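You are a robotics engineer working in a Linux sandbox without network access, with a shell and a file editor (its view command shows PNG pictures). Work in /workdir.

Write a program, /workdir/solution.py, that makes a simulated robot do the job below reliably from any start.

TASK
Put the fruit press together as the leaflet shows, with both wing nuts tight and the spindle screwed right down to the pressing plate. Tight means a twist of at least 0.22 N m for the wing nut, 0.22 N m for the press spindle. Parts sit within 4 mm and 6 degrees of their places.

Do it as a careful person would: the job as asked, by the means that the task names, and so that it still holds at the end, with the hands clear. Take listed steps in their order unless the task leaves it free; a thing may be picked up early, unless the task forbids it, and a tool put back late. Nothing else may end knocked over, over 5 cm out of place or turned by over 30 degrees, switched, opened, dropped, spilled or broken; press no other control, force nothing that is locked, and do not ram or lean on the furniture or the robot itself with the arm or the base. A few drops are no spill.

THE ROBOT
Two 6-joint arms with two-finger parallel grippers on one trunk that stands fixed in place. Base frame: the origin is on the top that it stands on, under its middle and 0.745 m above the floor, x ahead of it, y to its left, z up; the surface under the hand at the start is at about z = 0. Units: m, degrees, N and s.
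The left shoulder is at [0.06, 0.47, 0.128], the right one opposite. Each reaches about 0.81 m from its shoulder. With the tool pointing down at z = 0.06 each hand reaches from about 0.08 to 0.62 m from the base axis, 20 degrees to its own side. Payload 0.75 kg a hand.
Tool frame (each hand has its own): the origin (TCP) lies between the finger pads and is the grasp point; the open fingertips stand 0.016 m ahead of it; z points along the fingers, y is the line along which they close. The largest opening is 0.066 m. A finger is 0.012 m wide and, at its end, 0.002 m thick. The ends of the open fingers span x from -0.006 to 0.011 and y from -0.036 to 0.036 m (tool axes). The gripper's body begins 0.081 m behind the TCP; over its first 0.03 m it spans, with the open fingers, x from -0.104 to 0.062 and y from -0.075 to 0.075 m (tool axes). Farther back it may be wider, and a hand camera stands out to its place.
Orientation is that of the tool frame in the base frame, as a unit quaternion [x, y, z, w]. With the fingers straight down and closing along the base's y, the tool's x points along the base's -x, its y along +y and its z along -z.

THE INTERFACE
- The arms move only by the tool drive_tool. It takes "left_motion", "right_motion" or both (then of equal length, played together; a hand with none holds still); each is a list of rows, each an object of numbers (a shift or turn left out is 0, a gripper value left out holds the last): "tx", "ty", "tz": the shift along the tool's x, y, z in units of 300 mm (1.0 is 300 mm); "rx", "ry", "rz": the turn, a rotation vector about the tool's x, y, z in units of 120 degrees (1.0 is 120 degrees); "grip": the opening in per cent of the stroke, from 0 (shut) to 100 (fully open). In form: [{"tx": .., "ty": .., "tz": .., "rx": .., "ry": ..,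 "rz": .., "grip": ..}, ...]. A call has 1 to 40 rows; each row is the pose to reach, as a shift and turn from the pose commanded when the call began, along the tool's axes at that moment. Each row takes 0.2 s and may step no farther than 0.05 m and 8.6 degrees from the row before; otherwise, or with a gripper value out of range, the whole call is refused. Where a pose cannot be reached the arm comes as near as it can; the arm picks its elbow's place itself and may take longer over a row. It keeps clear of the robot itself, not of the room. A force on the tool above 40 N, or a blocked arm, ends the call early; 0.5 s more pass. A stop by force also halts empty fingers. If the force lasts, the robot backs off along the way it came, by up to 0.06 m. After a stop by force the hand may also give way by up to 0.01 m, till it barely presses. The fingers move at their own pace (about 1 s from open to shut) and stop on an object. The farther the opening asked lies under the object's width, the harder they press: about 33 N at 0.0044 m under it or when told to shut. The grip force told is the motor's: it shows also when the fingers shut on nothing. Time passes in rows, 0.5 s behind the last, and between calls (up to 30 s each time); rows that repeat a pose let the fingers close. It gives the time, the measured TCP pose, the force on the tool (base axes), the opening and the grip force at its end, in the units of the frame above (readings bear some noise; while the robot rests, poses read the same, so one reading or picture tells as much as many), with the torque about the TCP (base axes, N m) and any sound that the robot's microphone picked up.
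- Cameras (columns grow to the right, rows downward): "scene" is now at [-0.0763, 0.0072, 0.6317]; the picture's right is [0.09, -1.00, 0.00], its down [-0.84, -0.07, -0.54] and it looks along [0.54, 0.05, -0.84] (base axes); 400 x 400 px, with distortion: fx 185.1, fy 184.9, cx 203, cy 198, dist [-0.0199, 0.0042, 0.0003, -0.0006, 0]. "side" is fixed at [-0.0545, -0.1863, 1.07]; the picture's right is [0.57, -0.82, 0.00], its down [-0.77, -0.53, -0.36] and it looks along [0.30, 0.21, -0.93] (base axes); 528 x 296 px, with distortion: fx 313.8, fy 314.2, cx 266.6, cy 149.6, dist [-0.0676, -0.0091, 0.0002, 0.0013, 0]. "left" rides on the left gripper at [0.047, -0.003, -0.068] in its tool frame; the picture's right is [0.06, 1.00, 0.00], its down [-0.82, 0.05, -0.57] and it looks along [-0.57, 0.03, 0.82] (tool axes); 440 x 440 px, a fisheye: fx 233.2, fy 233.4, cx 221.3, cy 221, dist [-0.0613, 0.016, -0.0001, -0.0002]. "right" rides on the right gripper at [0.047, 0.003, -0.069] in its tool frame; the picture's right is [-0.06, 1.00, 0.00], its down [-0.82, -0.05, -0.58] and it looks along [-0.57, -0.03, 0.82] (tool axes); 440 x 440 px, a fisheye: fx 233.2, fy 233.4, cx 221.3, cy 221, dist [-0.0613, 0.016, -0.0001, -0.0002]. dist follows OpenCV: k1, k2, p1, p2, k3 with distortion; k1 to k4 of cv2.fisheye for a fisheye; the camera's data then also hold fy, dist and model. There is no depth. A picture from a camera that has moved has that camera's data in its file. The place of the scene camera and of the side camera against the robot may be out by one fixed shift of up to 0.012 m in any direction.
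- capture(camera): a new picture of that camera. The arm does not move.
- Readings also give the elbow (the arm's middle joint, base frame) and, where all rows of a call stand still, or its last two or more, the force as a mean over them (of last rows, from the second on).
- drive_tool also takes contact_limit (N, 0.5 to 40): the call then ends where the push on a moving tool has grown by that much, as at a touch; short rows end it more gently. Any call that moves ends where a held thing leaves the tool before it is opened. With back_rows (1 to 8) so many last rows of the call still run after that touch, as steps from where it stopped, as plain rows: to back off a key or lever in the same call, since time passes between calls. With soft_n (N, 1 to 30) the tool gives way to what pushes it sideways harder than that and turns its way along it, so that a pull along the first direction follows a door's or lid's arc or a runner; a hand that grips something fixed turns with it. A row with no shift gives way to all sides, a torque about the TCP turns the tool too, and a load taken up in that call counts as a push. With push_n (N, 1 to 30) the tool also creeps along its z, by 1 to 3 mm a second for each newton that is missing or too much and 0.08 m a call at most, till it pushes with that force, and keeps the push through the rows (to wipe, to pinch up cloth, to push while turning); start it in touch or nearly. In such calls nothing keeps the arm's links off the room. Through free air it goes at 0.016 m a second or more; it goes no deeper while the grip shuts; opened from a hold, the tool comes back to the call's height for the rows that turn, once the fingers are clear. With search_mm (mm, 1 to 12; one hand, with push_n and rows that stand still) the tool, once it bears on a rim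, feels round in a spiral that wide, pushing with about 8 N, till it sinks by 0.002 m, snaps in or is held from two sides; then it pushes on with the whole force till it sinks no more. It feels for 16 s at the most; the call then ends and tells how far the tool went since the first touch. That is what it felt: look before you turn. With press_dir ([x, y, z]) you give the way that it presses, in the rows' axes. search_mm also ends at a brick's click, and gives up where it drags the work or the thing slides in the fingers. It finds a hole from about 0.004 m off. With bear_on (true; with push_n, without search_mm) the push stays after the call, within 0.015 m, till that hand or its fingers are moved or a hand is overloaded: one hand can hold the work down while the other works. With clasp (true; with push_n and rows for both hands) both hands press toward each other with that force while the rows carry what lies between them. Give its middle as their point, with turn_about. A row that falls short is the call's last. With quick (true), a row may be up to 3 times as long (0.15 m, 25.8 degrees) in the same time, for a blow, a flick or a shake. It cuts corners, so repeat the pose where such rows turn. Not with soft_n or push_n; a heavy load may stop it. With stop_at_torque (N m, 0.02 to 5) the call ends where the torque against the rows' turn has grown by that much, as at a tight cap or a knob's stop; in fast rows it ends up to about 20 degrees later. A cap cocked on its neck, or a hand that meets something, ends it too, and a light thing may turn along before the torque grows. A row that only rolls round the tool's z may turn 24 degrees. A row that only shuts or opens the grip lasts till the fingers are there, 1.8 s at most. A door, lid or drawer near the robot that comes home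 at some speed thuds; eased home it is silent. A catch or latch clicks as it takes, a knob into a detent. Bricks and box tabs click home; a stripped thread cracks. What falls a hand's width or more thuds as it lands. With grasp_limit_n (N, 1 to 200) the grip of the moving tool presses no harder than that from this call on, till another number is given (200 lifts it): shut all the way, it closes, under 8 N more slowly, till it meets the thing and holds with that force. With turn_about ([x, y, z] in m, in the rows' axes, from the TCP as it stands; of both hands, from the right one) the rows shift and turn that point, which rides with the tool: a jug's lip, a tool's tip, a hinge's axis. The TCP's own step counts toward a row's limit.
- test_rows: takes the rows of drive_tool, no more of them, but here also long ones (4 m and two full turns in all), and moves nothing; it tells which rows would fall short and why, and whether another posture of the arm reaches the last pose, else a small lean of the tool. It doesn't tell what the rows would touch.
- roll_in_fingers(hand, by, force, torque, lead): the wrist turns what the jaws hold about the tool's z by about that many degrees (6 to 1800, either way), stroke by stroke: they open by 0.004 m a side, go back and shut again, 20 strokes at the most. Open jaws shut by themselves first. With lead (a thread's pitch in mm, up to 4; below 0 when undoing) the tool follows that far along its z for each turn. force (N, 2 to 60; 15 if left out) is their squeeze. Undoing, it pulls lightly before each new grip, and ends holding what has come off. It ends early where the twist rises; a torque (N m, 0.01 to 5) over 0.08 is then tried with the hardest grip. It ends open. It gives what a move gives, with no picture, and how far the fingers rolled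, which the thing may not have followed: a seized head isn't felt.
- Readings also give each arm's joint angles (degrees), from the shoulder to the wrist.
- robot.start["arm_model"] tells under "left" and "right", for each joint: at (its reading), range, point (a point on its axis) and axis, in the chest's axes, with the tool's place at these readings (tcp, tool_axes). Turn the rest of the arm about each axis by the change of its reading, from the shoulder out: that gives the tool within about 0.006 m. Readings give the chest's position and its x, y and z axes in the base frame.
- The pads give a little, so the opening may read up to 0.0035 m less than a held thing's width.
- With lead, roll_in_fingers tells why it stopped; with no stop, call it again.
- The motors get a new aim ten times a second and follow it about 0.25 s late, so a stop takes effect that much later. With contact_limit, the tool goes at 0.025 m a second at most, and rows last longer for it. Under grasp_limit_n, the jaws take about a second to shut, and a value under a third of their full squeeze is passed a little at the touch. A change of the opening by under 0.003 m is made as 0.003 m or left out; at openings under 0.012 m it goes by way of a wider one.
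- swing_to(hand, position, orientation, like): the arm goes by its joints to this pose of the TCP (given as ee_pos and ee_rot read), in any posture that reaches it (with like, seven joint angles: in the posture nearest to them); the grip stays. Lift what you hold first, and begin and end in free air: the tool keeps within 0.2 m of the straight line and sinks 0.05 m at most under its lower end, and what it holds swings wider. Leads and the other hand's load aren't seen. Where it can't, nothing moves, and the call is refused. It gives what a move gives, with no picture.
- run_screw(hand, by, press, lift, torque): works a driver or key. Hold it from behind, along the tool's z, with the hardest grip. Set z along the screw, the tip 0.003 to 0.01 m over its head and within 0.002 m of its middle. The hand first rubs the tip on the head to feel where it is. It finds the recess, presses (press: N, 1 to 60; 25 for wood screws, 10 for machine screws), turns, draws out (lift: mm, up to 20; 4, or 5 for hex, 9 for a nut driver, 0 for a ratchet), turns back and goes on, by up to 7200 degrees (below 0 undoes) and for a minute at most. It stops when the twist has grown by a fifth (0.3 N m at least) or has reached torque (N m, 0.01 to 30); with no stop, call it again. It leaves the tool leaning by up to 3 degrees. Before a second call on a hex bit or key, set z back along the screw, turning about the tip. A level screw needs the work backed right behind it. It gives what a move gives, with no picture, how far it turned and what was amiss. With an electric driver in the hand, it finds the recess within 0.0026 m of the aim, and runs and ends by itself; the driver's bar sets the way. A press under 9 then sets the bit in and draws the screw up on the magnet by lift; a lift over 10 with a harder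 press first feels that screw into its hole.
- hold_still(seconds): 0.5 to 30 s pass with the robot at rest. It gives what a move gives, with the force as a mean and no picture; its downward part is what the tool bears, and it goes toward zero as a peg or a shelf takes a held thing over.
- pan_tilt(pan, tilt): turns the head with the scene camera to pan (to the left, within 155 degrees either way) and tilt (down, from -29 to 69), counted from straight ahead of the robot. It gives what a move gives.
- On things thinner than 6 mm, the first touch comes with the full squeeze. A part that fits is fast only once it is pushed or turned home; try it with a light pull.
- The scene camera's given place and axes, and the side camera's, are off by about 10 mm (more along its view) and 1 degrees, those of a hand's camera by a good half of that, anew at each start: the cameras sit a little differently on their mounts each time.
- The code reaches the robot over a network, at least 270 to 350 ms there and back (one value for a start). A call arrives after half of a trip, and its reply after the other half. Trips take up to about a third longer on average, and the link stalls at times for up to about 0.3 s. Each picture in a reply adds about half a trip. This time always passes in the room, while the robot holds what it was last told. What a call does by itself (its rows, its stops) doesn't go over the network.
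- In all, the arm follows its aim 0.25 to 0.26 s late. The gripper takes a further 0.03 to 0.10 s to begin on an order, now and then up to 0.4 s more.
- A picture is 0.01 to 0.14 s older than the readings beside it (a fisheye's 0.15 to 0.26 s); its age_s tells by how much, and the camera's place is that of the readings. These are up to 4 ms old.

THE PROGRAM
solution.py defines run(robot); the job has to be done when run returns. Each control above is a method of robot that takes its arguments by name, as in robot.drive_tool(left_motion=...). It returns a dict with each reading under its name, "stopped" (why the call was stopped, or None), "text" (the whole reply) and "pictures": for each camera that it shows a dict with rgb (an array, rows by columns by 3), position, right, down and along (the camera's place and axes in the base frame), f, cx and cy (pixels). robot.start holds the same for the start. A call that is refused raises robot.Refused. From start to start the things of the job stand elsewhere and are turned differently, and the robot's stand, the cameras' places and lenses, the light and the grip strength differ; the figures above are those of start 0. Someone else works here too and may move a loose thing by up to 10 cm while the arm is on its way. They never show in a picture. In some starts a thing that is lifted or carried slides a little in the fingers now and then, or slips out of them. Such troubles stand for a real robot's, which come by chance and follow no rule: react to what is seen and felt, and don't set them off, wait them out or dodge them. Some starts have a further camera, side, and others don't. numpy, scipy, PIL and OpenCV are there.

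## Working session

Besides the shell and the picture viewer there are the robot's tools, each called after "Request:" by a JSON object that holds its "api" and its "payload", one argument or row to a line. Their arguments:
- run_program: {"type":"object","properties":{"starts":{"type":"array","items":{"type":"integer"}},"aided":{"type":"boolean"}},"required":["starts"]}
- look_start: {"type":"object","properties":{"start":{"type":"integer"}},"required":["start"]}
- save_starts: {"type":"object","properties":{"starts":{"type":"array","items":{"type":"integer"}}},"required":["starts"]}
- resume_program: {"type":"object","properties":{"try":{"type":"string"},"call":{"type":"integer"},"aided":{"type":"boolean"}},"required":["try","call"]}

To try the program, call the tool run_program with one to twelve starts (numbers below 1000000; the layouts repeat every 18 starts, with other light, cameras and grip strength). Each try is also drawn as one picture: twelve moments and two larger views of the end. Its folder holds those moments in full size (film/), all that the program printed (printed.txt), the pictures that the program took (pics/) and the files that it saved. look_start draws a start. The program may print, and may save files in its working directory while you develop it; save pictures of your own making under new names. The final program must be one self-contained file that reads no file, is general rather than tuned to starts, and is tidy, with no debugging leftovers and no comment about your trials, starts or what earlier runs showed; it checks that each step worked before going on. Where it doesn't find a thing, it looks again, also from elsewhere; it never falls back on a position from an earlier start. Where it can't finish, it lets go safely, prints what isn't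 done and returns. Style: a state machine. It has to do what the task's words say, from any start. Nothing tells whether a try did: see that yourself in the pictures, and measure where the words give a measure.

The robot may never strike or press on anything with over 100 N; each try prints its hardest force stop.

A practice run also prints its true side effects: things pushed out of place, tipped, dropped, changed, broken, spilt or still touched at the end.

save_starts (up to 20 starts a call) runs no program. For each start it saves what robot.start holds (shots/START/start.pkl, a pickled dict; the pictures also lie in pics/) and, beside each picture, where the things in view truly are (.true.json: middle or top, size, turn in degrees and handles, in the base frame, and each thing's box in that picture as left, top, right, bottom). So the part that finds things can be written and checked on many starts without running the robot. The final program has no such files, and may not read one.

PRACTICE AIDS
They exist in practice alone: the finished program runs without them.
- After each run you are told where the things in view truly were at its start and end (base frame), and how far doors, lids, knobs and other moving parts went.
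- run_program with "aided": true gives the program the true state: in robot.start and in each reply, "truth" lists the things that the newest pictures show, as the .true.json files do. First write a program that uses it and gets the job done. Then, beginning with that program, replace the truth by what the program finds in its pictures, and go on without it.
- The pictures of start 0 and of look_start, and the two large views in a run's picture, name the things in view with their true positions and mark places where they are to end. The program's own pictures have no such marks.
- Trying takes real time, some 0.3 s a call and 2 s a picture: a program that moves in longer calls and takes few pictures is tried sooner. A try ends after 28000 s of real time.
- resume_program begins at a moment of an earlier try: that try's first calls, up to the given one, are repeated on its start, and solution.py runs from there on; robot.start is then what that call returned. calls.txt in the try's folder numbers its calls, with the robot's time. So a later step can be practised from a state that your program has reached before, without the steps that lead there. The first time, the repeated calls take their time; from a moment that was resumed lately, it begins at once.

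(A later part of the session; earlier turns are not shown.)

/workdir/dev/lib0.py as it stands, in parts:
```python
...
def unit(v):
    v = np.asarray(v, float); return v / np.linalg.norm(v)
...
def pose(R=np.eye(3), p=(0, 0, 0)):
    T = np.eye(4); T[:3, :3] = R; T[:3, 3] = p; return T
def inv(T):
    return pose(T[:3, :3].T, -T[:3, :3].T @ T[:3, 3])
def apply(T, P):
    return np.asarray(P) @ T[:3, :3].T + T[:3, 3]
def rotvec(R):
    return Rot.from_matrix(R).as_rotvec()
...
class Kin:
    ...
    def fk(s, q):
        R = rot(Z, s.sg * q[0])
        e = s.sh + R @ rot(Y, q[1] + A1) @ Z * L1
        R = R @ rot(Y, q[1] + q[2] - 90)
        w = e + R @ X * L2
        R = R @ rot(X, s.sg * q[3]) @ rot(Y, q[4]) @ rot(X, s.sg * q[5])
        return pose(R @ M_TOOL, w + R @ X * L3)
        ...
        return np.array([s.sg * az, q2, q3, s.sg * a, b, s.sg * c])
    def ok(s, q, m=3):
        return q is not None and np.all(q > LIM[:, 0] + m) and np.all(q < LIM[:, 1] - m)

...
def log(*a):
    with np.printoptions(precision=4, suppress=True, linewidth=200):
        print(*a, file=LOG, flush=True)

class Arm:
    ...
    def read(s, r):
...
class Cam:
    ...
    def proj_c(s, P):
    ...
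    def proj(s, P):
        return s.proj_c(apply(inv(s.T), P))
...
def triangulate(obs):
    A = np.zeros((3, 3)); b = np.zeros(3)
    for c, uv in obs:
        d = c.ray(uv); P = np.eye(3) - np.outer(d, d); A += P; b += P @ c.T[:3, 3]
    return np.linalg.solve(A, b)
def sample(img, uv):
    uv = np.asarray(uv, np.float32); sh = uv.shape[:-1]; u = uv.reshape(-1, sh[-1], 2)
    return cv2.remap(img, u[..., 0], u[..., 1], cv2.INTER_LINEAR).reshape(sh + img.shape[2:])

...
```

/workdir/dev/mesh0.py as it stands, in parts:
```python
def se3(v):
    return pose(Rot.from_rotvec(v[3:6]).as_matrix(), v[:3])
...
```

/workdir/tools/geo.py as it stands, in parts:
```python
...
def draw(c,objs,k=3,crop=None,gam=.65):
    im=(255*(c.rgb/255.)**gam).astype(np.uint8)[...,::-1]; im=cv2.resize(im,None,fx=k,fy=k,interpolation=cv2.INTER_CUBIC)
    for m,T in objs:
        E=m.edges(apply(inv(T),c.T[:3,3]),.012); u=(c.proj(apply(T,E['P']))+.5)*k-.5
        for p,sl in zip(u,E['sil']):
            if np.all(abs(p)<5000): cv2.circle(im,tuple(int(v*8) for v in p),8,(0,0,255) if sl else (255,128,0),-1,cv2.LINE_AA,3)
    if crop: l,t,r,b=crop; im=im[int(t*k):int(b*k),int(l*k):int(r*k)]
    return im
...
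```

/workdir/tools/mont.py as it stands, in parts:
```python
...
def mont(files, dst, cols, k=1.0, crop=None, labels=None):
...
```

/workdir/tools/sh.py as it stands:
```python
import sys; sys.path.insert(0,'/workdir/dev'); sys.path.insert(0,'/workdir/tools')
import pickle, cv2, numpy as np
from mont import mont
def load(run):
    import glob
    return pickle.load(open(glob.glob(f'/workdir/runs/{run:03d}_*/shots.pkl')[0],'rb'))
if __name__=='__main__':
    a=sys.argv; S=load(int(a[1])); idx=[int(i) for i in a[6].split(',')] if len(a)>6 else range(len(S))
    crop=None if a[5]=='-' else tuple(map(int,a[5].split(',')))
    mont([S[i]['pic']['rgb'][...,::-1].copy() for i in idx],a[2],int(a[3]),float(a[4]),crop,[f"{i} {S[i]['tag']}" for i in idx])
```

View /workdir/v/a.png

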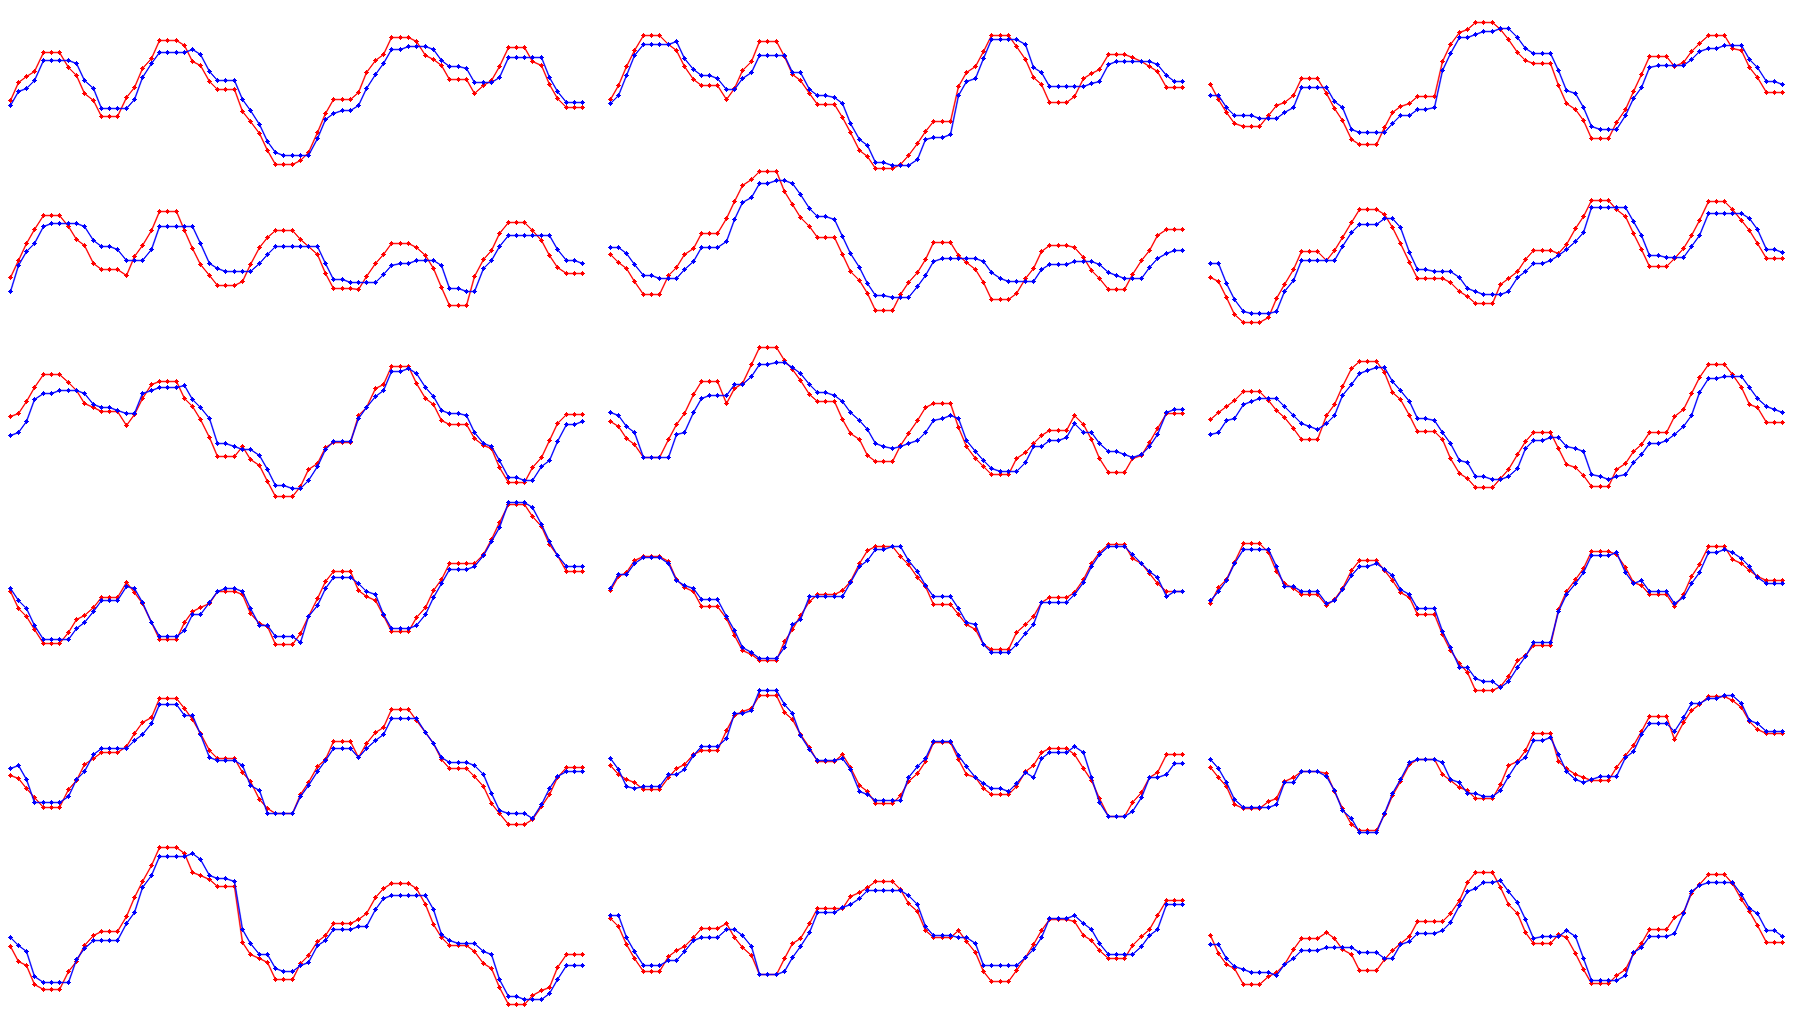

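```bash
cd /workdir; python3 - <<'E'
s=open('dev/lib0.py').read()
s=s.replace("    def ok(s, q, m=3):","""    def jac(s, q):
        T = s.fk(q); J = np.zeros((6, 6))
        for i in range(6):
            U = s.fk(q + 0.01 * np.eye(6)[i])
            J[:, i] = np.r_[U[:3, 3] - T[:3, 3], rotvec(U[:3, :3] @ T[:3, :3].T)] / np.radians(0.01)
        return J
    def ok(s, q, m=3):""")
open('dev/lib0.py','w').write(s)
E
python3 - <<'E'
import sys; sys.path.insert(0,'dev')
from lib0 import *
D=pickle.load(open('runs/005_start0/fric.pkl','rb'))
for b in range(3):
    d=D[70*b:70*b+70]; k=Kin(d[0][0]); c=np.array([x[3] for x in d]); m=np.array([x[4] for x in d])
    tau=np.array([k.jac(x[4]).T@np.r_[x[6],x[7]] for x in d]); e=c-m; dm=np.r_[np.zeros((1,6)),np.diff(m,axis=0)]
    for j in range(6):
        p=np.polyfit(e[:,j],tau[:,j],1); up=dm[:,j]>.25; dn=dm[:,j]<-.25
        print('  j',j+1,'slope Nm/deg %.2f e0 %.2f res %.3f'%(p[0],-p[1]/p[0],np.std(np.polyval(p,e[:,j])-tau[:,j])),'tau up %.2f+-%.2f dn %.2f+-%.2f'%(tau[up,j].mean(),tau[up,j].std(),tau[dn,j].mean(),tau[dn,j].std()))
    # cartesian error of the wrist joints / command
    E=np.array([ (k.jac(m[i])@np.radians(e[i]-e.mean(0)+tau[i]/np.array([6.,6.,3.,1,1,.3])*0)) for i in range(70)])
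E
```

```text
  j 1 slope Nm/deg -0.47 e0 0.09 res 0.209 tau up -0.09+-0.23 dn 0.24+-0.29
  j 2 slope Nm/deg -0.81 e0 -1.00 res 0.517 tau up -0.16+-0.58 dn 0.58+-0.61
  j 3 slope Nm/deg -2.05 e0 0.91 res 0.777 tau up -1.03+-0.48 dn 1.10+-0.73
  j 4 slope Nm/deg -0.05 e0 0.73 res 0.127 tau up 0.07+-0.13 dn -0.01+-0.12
  j 5 slope Nm/deg -1.49 e0 -0.69 res 0.634 tau up -0.57+-0.47 dn 0.28+-0.63
  j 6 slope Nm/deg -0.16 e0 0.15 res 0.032 tau up -0.06+-0.02 dn 0.06+-0.03
  j 1 slope Nm/deg -0.39 e0 -0.64 res 0.261 tau up -0.11+-0.30 dn 0.07+-0.32
  j 2 slope Nm/deg -1.31 e0 0.54 res 0.548 tau up -0.65+-0.51 dn 1.11+-0.49
  j 3 slope Nm/deg -1.26 e0 -1.11 res 0.702 tau up -0.56+-0.81 dn 0.52+-0.83
  j 4 slope Nm/deg -0.07 e0 0.53 res 0.106 tau up -0.04+-0.13 dn 0.00+-0.08
  j 5 slope Nm/deg -0.77 e0 0.18 res 0.517 tau up 0.04+-0.61 dn -0.02+-0.54
  j 6 slope Nm/deg -0.16 e0 -0.07 res 0.040 tau up -0.06+-0.02 dn 0.05+-0.03
  j 1 slope Nm/deg -0.46 e0 -0.03 res 0.137 tau up -0.20+-0.12 dn 0.15+-0.18
  j 2 slope Nm/deg -0.64 e0 1.05 res 0.418 tau up -0.13+-0.40 dn 0.31+-0.48
  j 3 slope Nm/deg -2.18 e0 -0.79 res 0.499 tau up -0.92+-0.48 dn 1.10+-0.38
  j 4 slope Nm/deg 0.27 e0 -0.01 res 0.156 tau up 0.05+-0.18 dn -0.06+-0.18
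  j 5 slope Nm/deg -0.41 e0 0.35 res 0.525 tau up -0.07+-0.53 dn -0.04+-0.55
  j 6 slope Nm/deg -0.12 e0 0.27 res 0.034 tau up -0.06+-0.01 dn 0.04+-0.04
```

```bash
cd /workdir; python3 - <<'E'
import sys; sys.path.insert(0,'dev')
from lib0 import *
D=pickle.load(open('runs/005_start0/fric.pkl','rb'))
for b in range(3):
    d=D[70*b:70*b+70]; k=Kin(d[0][0]); c=np.array([x[3] for x in d]); m=np.array([x[4] for x in d])
    e=c-m; dm=np.r_[np.zeros((1,6)),np.diff(m,axis=0)]
    W=np.array([np.r_[x[6],x[7]] for x in d]); A=np.c_[e,np.ones(70)]
    co=np.linalg.lstsq(A,W,rcond=None)[0]; log('res',(A@co-W).std(0).round(3),'tot',W.std(0).round(2)); log(co[:6].T.round(2))
    J=k.jac(m.mean(0)); log('J^-T'); log(np.linalg.inv(J.T).round(2))
    S=np.c_[np.sign(dm)*(abs(dm)>.15),np.ones(70)]; sel=(abs(dm[:,:3])>.15).all(1)
    log('by sign',np.linalg.lstsq(S[sel][:,[0,1,2,6]],W[sel],rcond=None)[0].T.round(2),(S[sel][:,[0,1,2,6]]@np.linalg.lstsq(S[sel][:,[0,1,2,6]],W[sel],rcond=None)[0]-W[sel]).std(0).round(2))
    if b==0: continue
    break
E
```

```text
res [0.826 1.075 0.673 0.04  0.043 0.029] tot [2.14 2.65 1.77 0.06 0.06 0.06]
[[ 1.01 -2.86  3.49 -0.09  5.37  0.  ]
 [ 0.63  3.76 -4.35  0.47 -5.99 -0.05]
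 [ 0.31  0.17  4.15 -0.12  3.45 -0.43]
 [ 0.02 -0.01 -0.04  0.05 -0.11 -0.04]
 [-0.04  0.03  0.03 -0.13 -0.02 -0.05]
 [-0.01 -0.01 -0.03 -0.06 -0.06 -0.13]]
J^-T
[[-1.9   2.18 -3.06  0.25  0.85 -1.92]
 [-1.43 -2.89  4.06  0.18 -1.19 -1.42]
 [-0.    0.14 -3.53  0.    3.39 -0.05]
 [ 0.28  0.58 -0.87 -0.63  1.1   0.24]
 [-0.38  0.43 -0.67  0.85  0.83 -0.36]
 [ 0.06  0.01 -0.01 -0.14  0.02  1.06]]
by sign [[-0.56 -1.26  2.01  0.11]
 [ 1.03  2.01 -2.24 -0.32]
 [-0.6   0.38  2.01 -0.38]
 [ 0.02 -0.01 -0.04 -0.  ]
 [-0.04  0.04  0.01  0.  ]
 [ 0.01  0.01 -0.05  0.01]] [0.65 1.19 0.56 0.05 0.04 0.05]
res [0.784 1.193 0.761 0.044 0.038 0.027] tot [1.31 2.31 1.94 0.06 0.05 0.05]
[[ 1.09 -2.79  2.76  0.29  5.05  0.52]
 [ 0.67 -5.53  5.27 -1.25  9.29  1.19]
 [ 0.44 -1.35  4.74 -0.89  6.46  0.72]
 [-0.04  0.07 -0.   -0.02 -0.06 -0.06]
 [ 0.04 -0.05  0.03 -0.07  0.09 -0.06]
 [-0.07  0.   -0.01  0.05 -0.02  0.1 ]]
J^-T
[[-1.93  2.17 -3.34  0.72  1.15 -1.92]
 [ 1.1   3.81 -5.87 -0.4   2.06  1.07]
 [-0.    0.95 -4.87  0.    3.92 -0.03]
 [-0.2  -0.77  1.4   0.54 -1.5  -0.08]
 [-0.36  0.44 -0.8   0.95  0.86 -0.17]
 [-0.16 -0.01  0.01  0.43 -0.01 -1.15]]
by sign [[ 0.09 -0.04 -0.04  0.62]
 [ 0.19 -0.26 -0.26  1.07]
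 [ 0.06  0.92  0.92  0.33]
 [ 0.    0.02  0.02 -0.01]
 [ 0.02 -0.   -0.    0.01]
 [-0.05 -0.   -0.    0.  ]] [0.88 1.3  1.18 0.05 0.03 0.02]
```

```bash
cd /workdir; python3 - <<'E'
import sys; sys.path.insert(0,'dev')
from lib0 import *
from scipy.optimize import least_squares
D=pickle.load(open('runs/005_start0/fric.pkl','rb'))
for b in range(3):
    d=D[70*b:70*b+70]; k=Kin(d[0][0]); c=np.array([x[3] for x in d]); m=np.array([x[4] for x in d])
    Ts=[x[5] for x in d]
    def sim(p):
        q=m[0]+p[6:]; out=[]
        for i in range(70):
            q=np.clip(q,c[i]-p[:6],c[i]+p[:6]); T=k.fk(q-p[6:])
            out.append(np.r_[(Ts[i][:3,3]-T[:3,3])*1e3,np.degrees(rotvec(Ts[i][:3,:3]@T[:3,:3].T))*3])
        return np.array(out)[2:]
    s=least_squares(lambda p:sim(p).ravel(),np.r_[.34,.5,.4,.12,.05,.25,(c-m).mean(0)])
    r=sim(s.x); log(s.x.round(2),'res mm',r[:,:3].std(0).round(2),'deg',(r[:,3:].std(0)/3).round(2))
    if b==0: log(r[:16].round(1))
E
```

```text
[ 0.35  0.55  0.37  0.11  0.07  0.3   0.01 -1.22  0.84  0.22 -0.61  0.06] res mm [0.5  0.66 0.83] deg [0.15 0.13 0.15]
[[ 0.5 -0.7  0.1 -0.2  0.7  0.6]
 [-0.3 -1.   0.6 -0.8 -0.3 -0.3]
 [ 0.2 -1.   0.6 -0.  -0.1 -0.3]
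 [ 0.1 -1.   0.2 -0.  -0.1 -0.3]
 [-0.1 -1.  -0.4  0.2  0.2 -0.6]
 [ 0.9 -1.4 -0.5  0.1 -0.3 -0.5]
 [ 0.2 -1.2 -0.3  0.3 -0.1  0.7]
 [ 0.1 -0.9 -1.3 -0.1 -0.2 -0.2]
 [ 0.  -0.7 -0.3  0.4  0.4  0.5]
 [ 0.4 -0.2 -0.9  0.4  0.4  0.3]
 [ 0.5 -0.2 -0.4  0.4  0.4  0.3]
 [ 0.9 -0.4  0.7 -0.   0.2  0.2]
 [ 0.2  0.5 -0.6  0.3 -0.1  0.5]
 [ 0.5 -0.3 -0.3 -0.6 -0.2 -0.6]
 [-0.4  0.1 -2.8  0.5 -0.1 -0.1]
 [-0.9 -0.4  0.7 -0.2 -0.4 -0.9]]
[ 0.33  0.62  0.34  0.07  0.09  0.24 -0.59  0.43 -1.12  0.66  0.33 -0.12] res mm [0.9  0.7  1.26] deg [0.19 0.13 0.13]
[ 0.36  0.36  0.43  0.1   0.08  0.29 -0.03  0.89 -0.85 -0.04  0.49  0.29] res mm [0.49 0.45 0.75] deg [0.14 0.16 0.16]
```

```bash
cd /workdir
python3 - <<'E'
import sys; sys.path.insert(0,'tools')
from geo import *
S=load(5)
ims=[]
for i in (10,12,14):
    im=(255*(S[i]['pic']['rgb']/255.)**.5).astype(np.uint8)[...,::-1].copy(); im=cv2.resize(im,None,fx=1.5,fy=1.5,interpolation=cv2.INTER_CUBIC); ims.append(im)
for i in (16,17,18):
    im=(255*(S[i]['pic']['rgb']/255.)**.5).astype(np.uint8)[::-1,::-1,::-1][70:290,20:240].copy(); im=cv2.resize(im,None,fx=3,fy=3,interpolation=cv2.INTER_CUBIC); ims.append(im)
mont(ims,'v/a.png',3,1)
ims=[]
for i in range(8):
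    for h in ('left','right'):
        ims.append((255*(cv2.imread(f'shots/{i}/pics/000_{h}.png')/255.)**.8).astype(np.uint8))
mont(ims,'v/b.png',6,.75)
E
```

```text
(no output)
```

View /workdir/v/a.png

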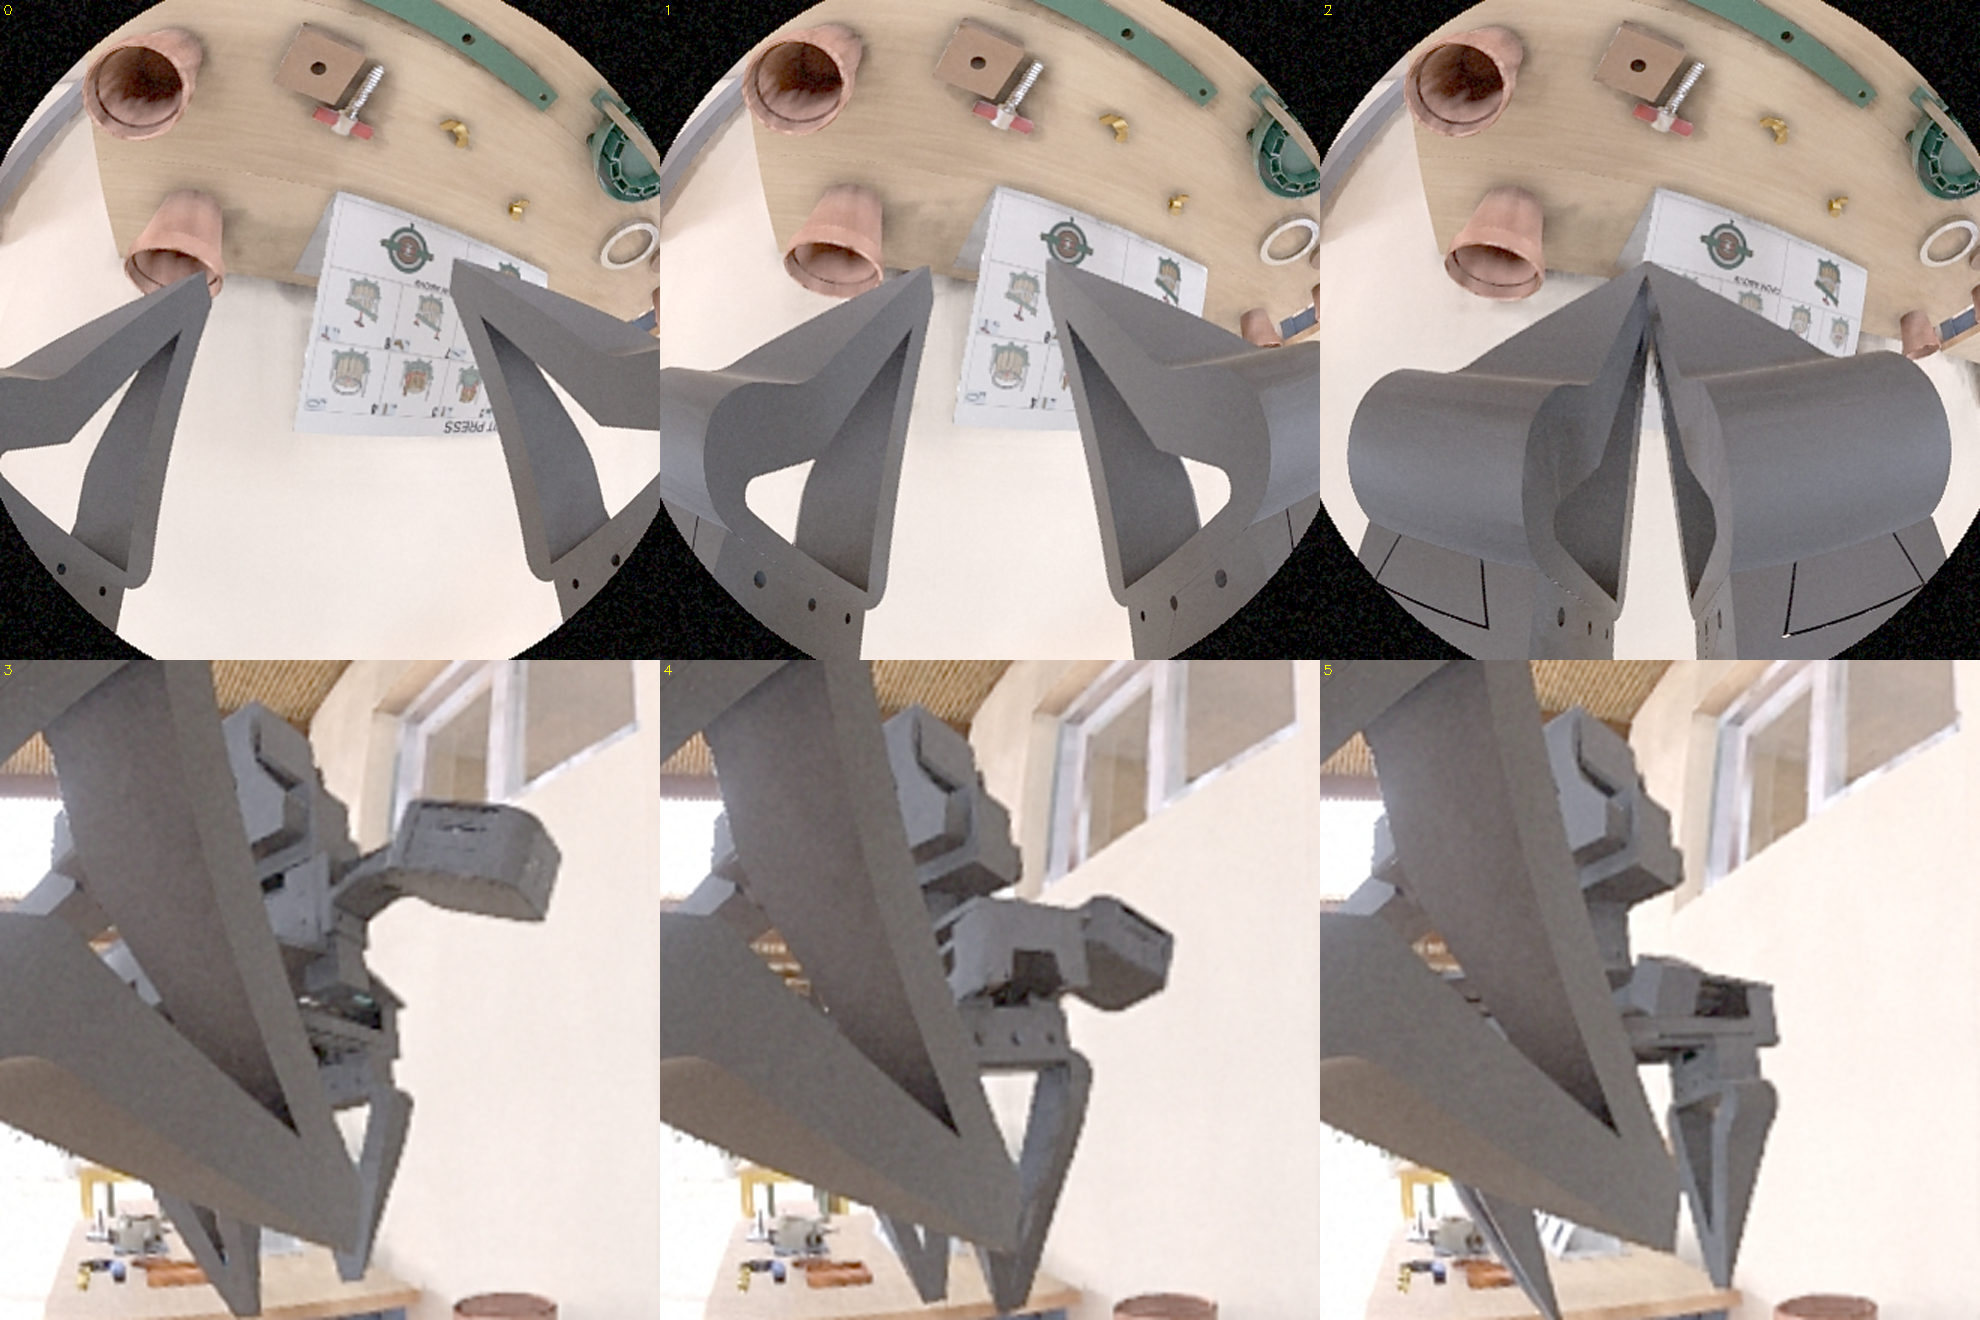

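View /workdir/v/b.png

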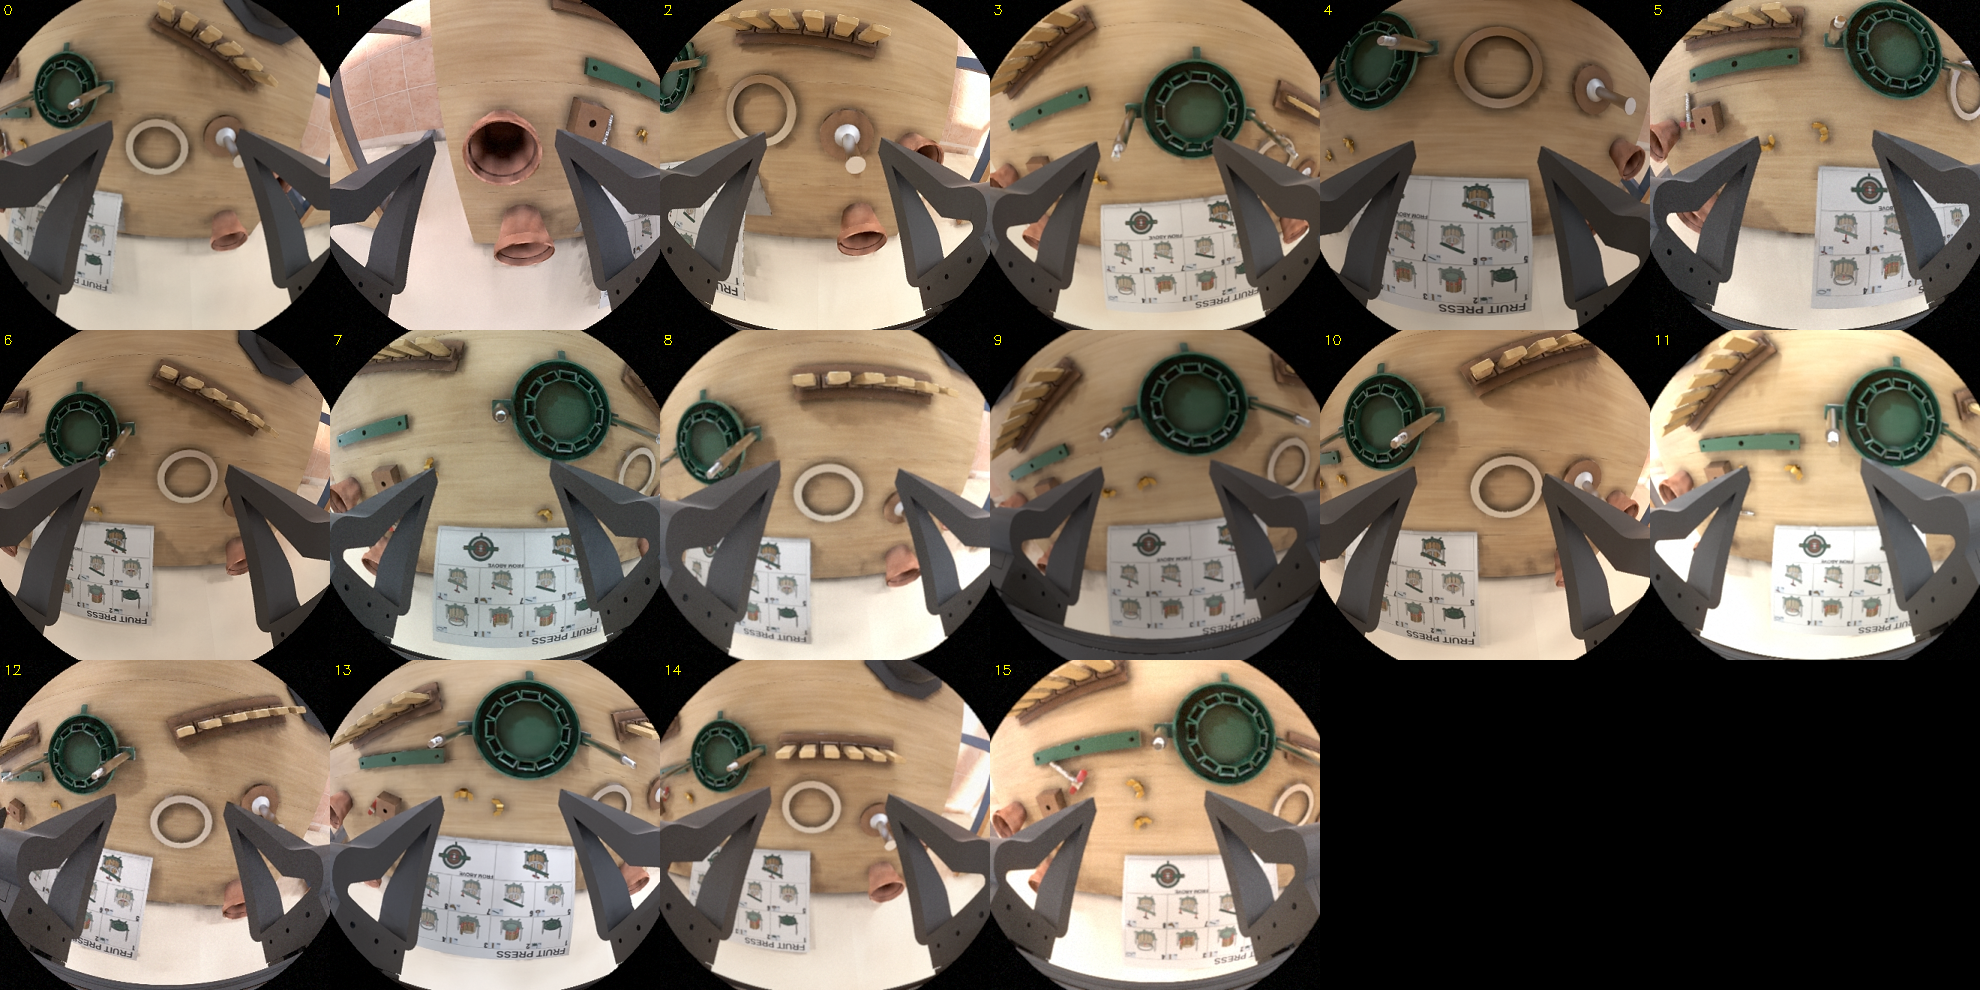

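```bash
cd /workdir; python3 - <<'E'
import sys; sys.path.insert(0,'tools')
from geo import *
S=load(5); s=S[10]; M=inv(s['T'])@Cam(s['pic']).T; log(M)
def tri(obs,sg):
    o=[(Cam(s['pic'],pose(p=(0,-sg*op/2000,0))@M),(np.array(uv)+.5)/1.5-.5) for op,uv in obs.items()]
    P=triangulate(o); return P*1000,np.array([c.proj(P)-uv for c,uv in o]).round(1).tolist()
log('R tip',*tri({66:(456,259),30:(392,260),0:(326,263)},1))
log('R tipfar',*tri({66:(451,290),30:(387,291)},1))
log('R padbase',*tri({66:(531,573),30:(455,596),0:(375,612)},1))
log('R ridge',*tri({30:(595,345),0:(486,356)},1))
log('R near',*tri({66:(610,357),30:(505,366),0:(370,379)},1))
log('R hole tip',*tri({66:(482,316),30:(407,319)},1))
log('R hole base',*tri({66:(551,565),30:(466,588)},1))
log('L tip',*tri({66:(207,272),30:(269,266),0:(326,263)},-1))
log('L tipfar',*tri({66:(212,299),30:(274,296)},-1))
log('L padbase',*tri({66:(150,575),30:(222,596),0:(303,610)},-1))
log('L ridge',*tri({30:(50,370),0:(152,371)},-1))
log('L near',*tri({66:(50,384),30:(150,384),0:(268,383)},-1))
log('L hole tip',*tri({66:(181,332),30:(255,328)},-1))
log('L hole base',*tri({66:(127,570),30:(207,593)},-1))
E
```

```text
[[-0.0581 -0.8164 -0.5746  0.0467]
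 [ 0.9983 -0.0474 -0.0336  0.0028]
 [ 0.0002 -0.5756  0.8177 -0.0691]
 [ 0.      0.      0.      1.    ]]
R tip [12.3686 -0.3671  9.1701] [[1.0, 0.2], [-2.1, 0.1], [1.1, -0.3]]
R tipfar [ 2.1209 -0.2871 11.796 ] [[-0.0, -0.3], [0.0, 0.3]]
R padbase [-23.4488   6.8402 -59.3841] [[1.2, 1.9], [-1.5, 0.8], [0.5, -3.0]]
R ridge [ 26.4061  16.2667 -45.251 ] [[0.0, 0.3], [-0.0, -0.4]]
R near [ 22.4697   5.2736 -43.0553] [[0.4, -0.9], [-0.9, 1.5], [0.5, -0.5]]
R hole tip [ 5.2007  1.6139 -6.496 ] [[-0.0, -0.0], [0.0, 0.0]]
R hole base [-15.9966   7.4255 -59.2828] [[-0.1, -0.5], [0.0, 0.6]]
L tip [10.151  -1.0311 14.3906] [[-0.1, 0.2], [0.2, 0.2], [-0.1, -0.4]]
L tipfar [ 2.7084 -0.4051 11.8615] [[0.0, 0.5], [-0.0, -0.5]]
L padbase [-21.2808  -6.7575 -58.6818] [[-1.7, 2.9], [2.1, 0.4], [-0.7, -3.9]]
L ridge [ 29.3702 -13.92   -48.9893] [[-0.0, -0.1], [0.0, 0.1]]
L near [ 23.1273  -4.7483 -44.2183] [[1.1, -1.8], [-2.9, 0.8], [1.9, 1.5]]
L hole tip [ 6.392  -1.055  -8.8945] [[-0.0, -0.0], [0.0, 0.0]]
L hole base [-14.6642  -7.8649 -59.2941] [[-0.1, 0.8], [0.1, -0.9]]
```

```bash
cd /workdir; cat >> dev/mesh0.py <<'E'

def prep(c):
    if not hasattr(c, 'img'):
        c.img = cv2.GaussianBlur(c.rgb.astype(np.float32), (0, 0), 0.6)
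        v, u = np.indices(c.rgb.shape[:2])
        c.valid = (np.hypot(u - c.c[0], v - c.c[1]) < 232).astype(np.uint8) if c.fish else np.ones(u.shape, np.uint8)
        c.valid[[0, -1]] = 0; c.valid[:, [0, -1]] = 0
    return c
def normals(c, T, E):
    P = apply(T, E['P']); uv = c.proj_c(P)
    t = c.proj_c(P + 1e-4 * E['D'] @ T[:3, :3].T) - uv; t /= np.linalg.norm(t, axis=1, keepdims=True) + 1e-12
    n = np.c_[t[:, 1], -t[:, 0]]
    o = c.proj_c(P + 1e-4 * E['out'] @ T[:3, :3].T) - uv
    return uv, n * np.where(np.sum(n * o, 1) < 0, -1, 1)[:, None]
def measure(c, uv, n, cue, reach, K=4):
    """Edge candidates along each normal: offsets and strengths. cue: colour that is higher inside (0: any)."""
    s = np.arange(-reach - 1.25, reach + 1.3, 0.5)
    g = uv[:, None] + s[None, :, None] * n[:, None]; t = np.c_[-n[:, 1], n[:, 0]][:, None]
    I = (sample(c.img, g) + sample(c.img, g + t) + sample(c.img, g - t)) / 3
    ok = sample(c.valid.astype(np.float32), g) > 0.99
    d = I[:, :-3] - I[:, 3:]; level = (I[:, :-3] + I[:, 3:]).mean(2) / 2 + 25; ok = ok[:, :-3] & ok[:, 3:]; s = s[:-3] + 0.75
    r = np.where(cue.any(1)[:, None], np.einsum('nsc,nc->ns', d, cue), np.linalg.norm(d, axis=2) / 1.73)
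    a, b, e = r[:, :-2], r[:, 1:-1], r[:, 2:]
    peak = (b > a) & (b >= e) & (b > 0) & ok[:, :-2] & ok[:, 2:]
    pos = s[1:-1] + 0.25 * (a - e) / np.minimum(a - 2 * b + e, -1e-6)
    q = (b / level[:, 1:-1]) ** 2; q = np.where(peak, q / (q + 0.07 ** 2), 0)
    k = np.argsort(-q, 1)[:, :K]
    return np.take_along_axis(pos, k, 1), np.take_along_axis(q, k, 1), ok[:, len(s) // 2]
def soft(off, q, pred, sigma, floor=0.08):
    w = q * np.exp(-0.5 * ((off - pred[:, None]) / sigma) ** 2); m = w.sum(1)
    return (w * np.clip(off, -99, 99)).sum(1) / (m + 1e-12), m / (m + floor)
def solve(views, x, prior, stages=((12, 5), (6, 2.5), (3, 1.2), (2, 0.8)), h=1e-5):
    """views: functions of x -> (cam, edges E, function x -> points in the camera frame)."""
    x = np.array(x, float)
    for reach, sigma in stages:
        data = []
        for v in views:
            c, T, E, pts = v(x)
            if len(E['P']) == 0: continue
            uv, n = normals(c, T, E); off, q, ok = measure(prep(c), uv, n, E['cue'], reach)
            data.append((c, pts, uv, n, off, q, E.get('w', np.ones(len(uv))), ok))
        f = lambda x: np.concatenate([np.sum((c.proj_c(pts(x)) - uv) * n, 1) for c, pts, uv, n, *_ in data])
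        off, q, W, ok = (np.concatenate([d[i] for d in data]) for i in (4, 5, 6, 7))
        f0, p0, x0 = f(x), prior(x), x.copy()
        J = np.stack([(f(x + h * e) - f0) / h for e in np.eye(len(x))], 1); Jp = np.stack([(prior(x + h * e) - p0) / h for e in np.eye(len(x))], 1)
        for it in range(8):
            pred = f0 + J @ (x - x0); mu, w = soft(off, q, pred, sigma * (1 if it < 4 else 0.7))
            w = w * W / (1.0 + sigma) ** 2
            H = (J.T * w) @ J + Jp.T @ Jp
            x = x + np.linalg.solve(H, (J.T * w) @ (mu - pred) - Jp.T @ (p0 + Jp @ (x - x0)))
    mu, w = soft(off, q, f0 + J @ (x - x0), 0.7, 0.3)
    sc, i = [], 0
    for d in data:
        k = len(d[2]); sc.append((w[i:i + k] * W[i:i + k]).sum() / max((ok[i:i + k] * W[i:i + k]).sum(), 1)); i += k
    return x, np.array(sc), np.linalg.inv(H)
E
cat > tools/fing.py <<'E'
from geo import *
NOM={}
for h in('left','right'):
    Ms=[]
    for i in range(18):
        d=pickle.load(open(f'/workdir/shots/{i}/start.pkl','rb')); T=pose(Rot.from_quat(d[h+'_ee_rot']).as_matrix(),d[h+'_ee_pos']); Ms.append(inv(T)@Cam(d['pictures'][h]).T)
    NOM[h]=pose(Rot.from_matrix([m[:3,:3] for m in Ms]).mean().as_matrix(),np.mean([m[:3,3] for m in Ms],0))
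F0=np.array([[6,0,15.5],[-4,0,16],[22,15,-43],[-28,6.8,-55],[17,5,-40]])/1e3
def lines(F,op):
    P=[];D=[];O=[];W=[];C=[]
    for sg in(1,-1):
        V=F*[1,sg,1]+[0,sg*op/2,0]
        for a,b,t,o,w,cue in((0,2,np.linspace(.03,.85,40),(1,sg*.3,.5),1,-1),(0,1,np.linspace(.15,.85,10),(0,-sg,1),1.5,-1),(1,3,np.linspace(.03,.9,50),(-.3,-sg,0),1,-1),(0,4,np.linspace(.1,.9,30),(1,-sg,0),.5,0)):
            P.append(V[a]+t[:,None]*(V[b]-V[a])); D.append(np.tile(unit(V[b]-V[a]),(len(t),1))); O.append(np.tile(o,(len(t),1))); W.append(np.full(len(t),w)); C.append(np.full((len(t),3),cue/3))
    return dict(P=np.concatenate(P),D=np.concatenate(D),out=np.concatenate(O),w=np.concatenate(W),cue=np.concatenate(C))
SP=np.array([.005]*3+[.01]*3)
def view(c,h,op,k,F=None):
    def pts(x): return apply(inv(NOM[h]@se3(x[k:k+6])),lines(x[:15].reshape(5,3) if F is None else F,op)['P'])
    def v(x): return c,inv(NOM[h]@se3(x[k:k+6])),lines(x[:15].reshape(5,3) if F is None else F,op),pts
    return v
if __name__=='__main__':
    for h in NOM: log(h,NOM[h][:3,3],np.degrees(rotvec(NOM[h][:3,:3])))
    cams=[]
    for i in range(18):
        d=pickle.load(open(f'/workdir/shots/{i}/start.pkl','rb'))
        for h in NOM: cams.append((Cam(d['pictures'][h]),h,d[h+'_opening']))
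    x=[F0.ravel()]
    for c,h,op in cams:
        xi,sc,C=solve([view(c,h,op,0,F0)],np.zeros(6),lambda x:x/SP,((36,14),(24,8),(12,5),(6,2.5),(3,1.5)))
        x.append(xi)
    x=np.concatenate(x); S=load(5)
    V=[view(c,h,op,15+6*k) for k,(c,h,op) in enumerate(cams)]+[view(Cam(S[i]['pic']),S[i]['hand'],S[i]['open'],15+6*(i>=10)) for i in(1,2,11,12,13)]
    x,sc,C=solve(V,x,lambda x:np.r_[(x[:15]-F0.ravel())/np.array([.01,.01,.01]*2+[.01,.01,.0005]*3),x[15:]/np.tile(SP,36)],((8,3),(6,2.5),(3,1.2),(2,.8)))
    log((x[:15].reshape(5,3)*1e3).round(1)); log(sc.round(2)); m=x[15:].reshape(-1,6)*([1e3]*3+[57.3]*3); log(m[:8].round(1)); log(m.mean(0),m.std(0),abs(m).max(0))
    ims=[]
    for k in(0,3,9,11,36,39):
        c,T,E,_=V[k](x); im=draw(c,[],1.5)
        for p in (c.proj_c(apply(T,E['P']))+.5)*1.5-.5: cv2.circle(im,tuple(int(v*8) for v in p),8,(0,0,255),-1,cv2.LINE_AA,3)
        ims.append(im[180:])
    mont(ims,'/workdir/v/a.png',3,1); pickle.dump((x,NOM),open('/workdir/tools/fing.pkl','wb'))
E
cd tools; time python3 fing.py
```

```text
left [ 0.0467 -0.0029 -0.0671] [-28.0632 -26.4372  83.6134]
right [ 0.047   0.0028 -0.069 ] [-26.8857 -28.5152  90.2339]
[[  9.2   0.1  16.4]
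 [ -0.7  -0.1  15.2]
 [ 20.5  28.  -43. ]
 [-26.2   6.9 -55. ]
 [ 19.3   6.1 -40. ]]
[0.65 0.7  0.68 0.62 0.72 0.74 0.66 0.67 0.64 0.69 0.7  0.58 0.71 0.7  0.7  0.69 0.69 0.69 0.71 0.71 0.71 0.58 0.68 0.63 0.71 0.67 0.67 0.66 0.68 0.63 0.68 0.7  0.62 0.73 0.71 0.72 0.69 0.67 0.65
 0.67 0.66]
[[-6.   4.2  6.6 -0.3  0.4  0.5]
 [ 0.5 -0.   4.2 -0.3  0.3 -0.2]
 [ 1.7  1.1 -4.2 -0.   0.2  0.2]
 [ 0.3 -2.3 -2.  -0.   0.1 -0.6]
 [ 5.1 -5.4  4.2 -0.4  0.2  0.4]
 [ 0.6  2.  -3.3  0.4 -0.2 -0.2]
 [ 1.4  1.1  7.2  0.1  0.3  0.1]
 [ 1.9  0.5 -2.  -0.1 -0.   0.4]]
[ 0.1543  0.0541 -0.0108 -0.0083  0.1371  0.043 ] [3.3768 2.8134 5.8162 0.2971 0.2521 0.3605] [ 8.2021  7.6788 12.2622  0.7804  0.8632  0.8517]
real	0m11.471s
user	0m12.180s
sys	0m0.399s
```

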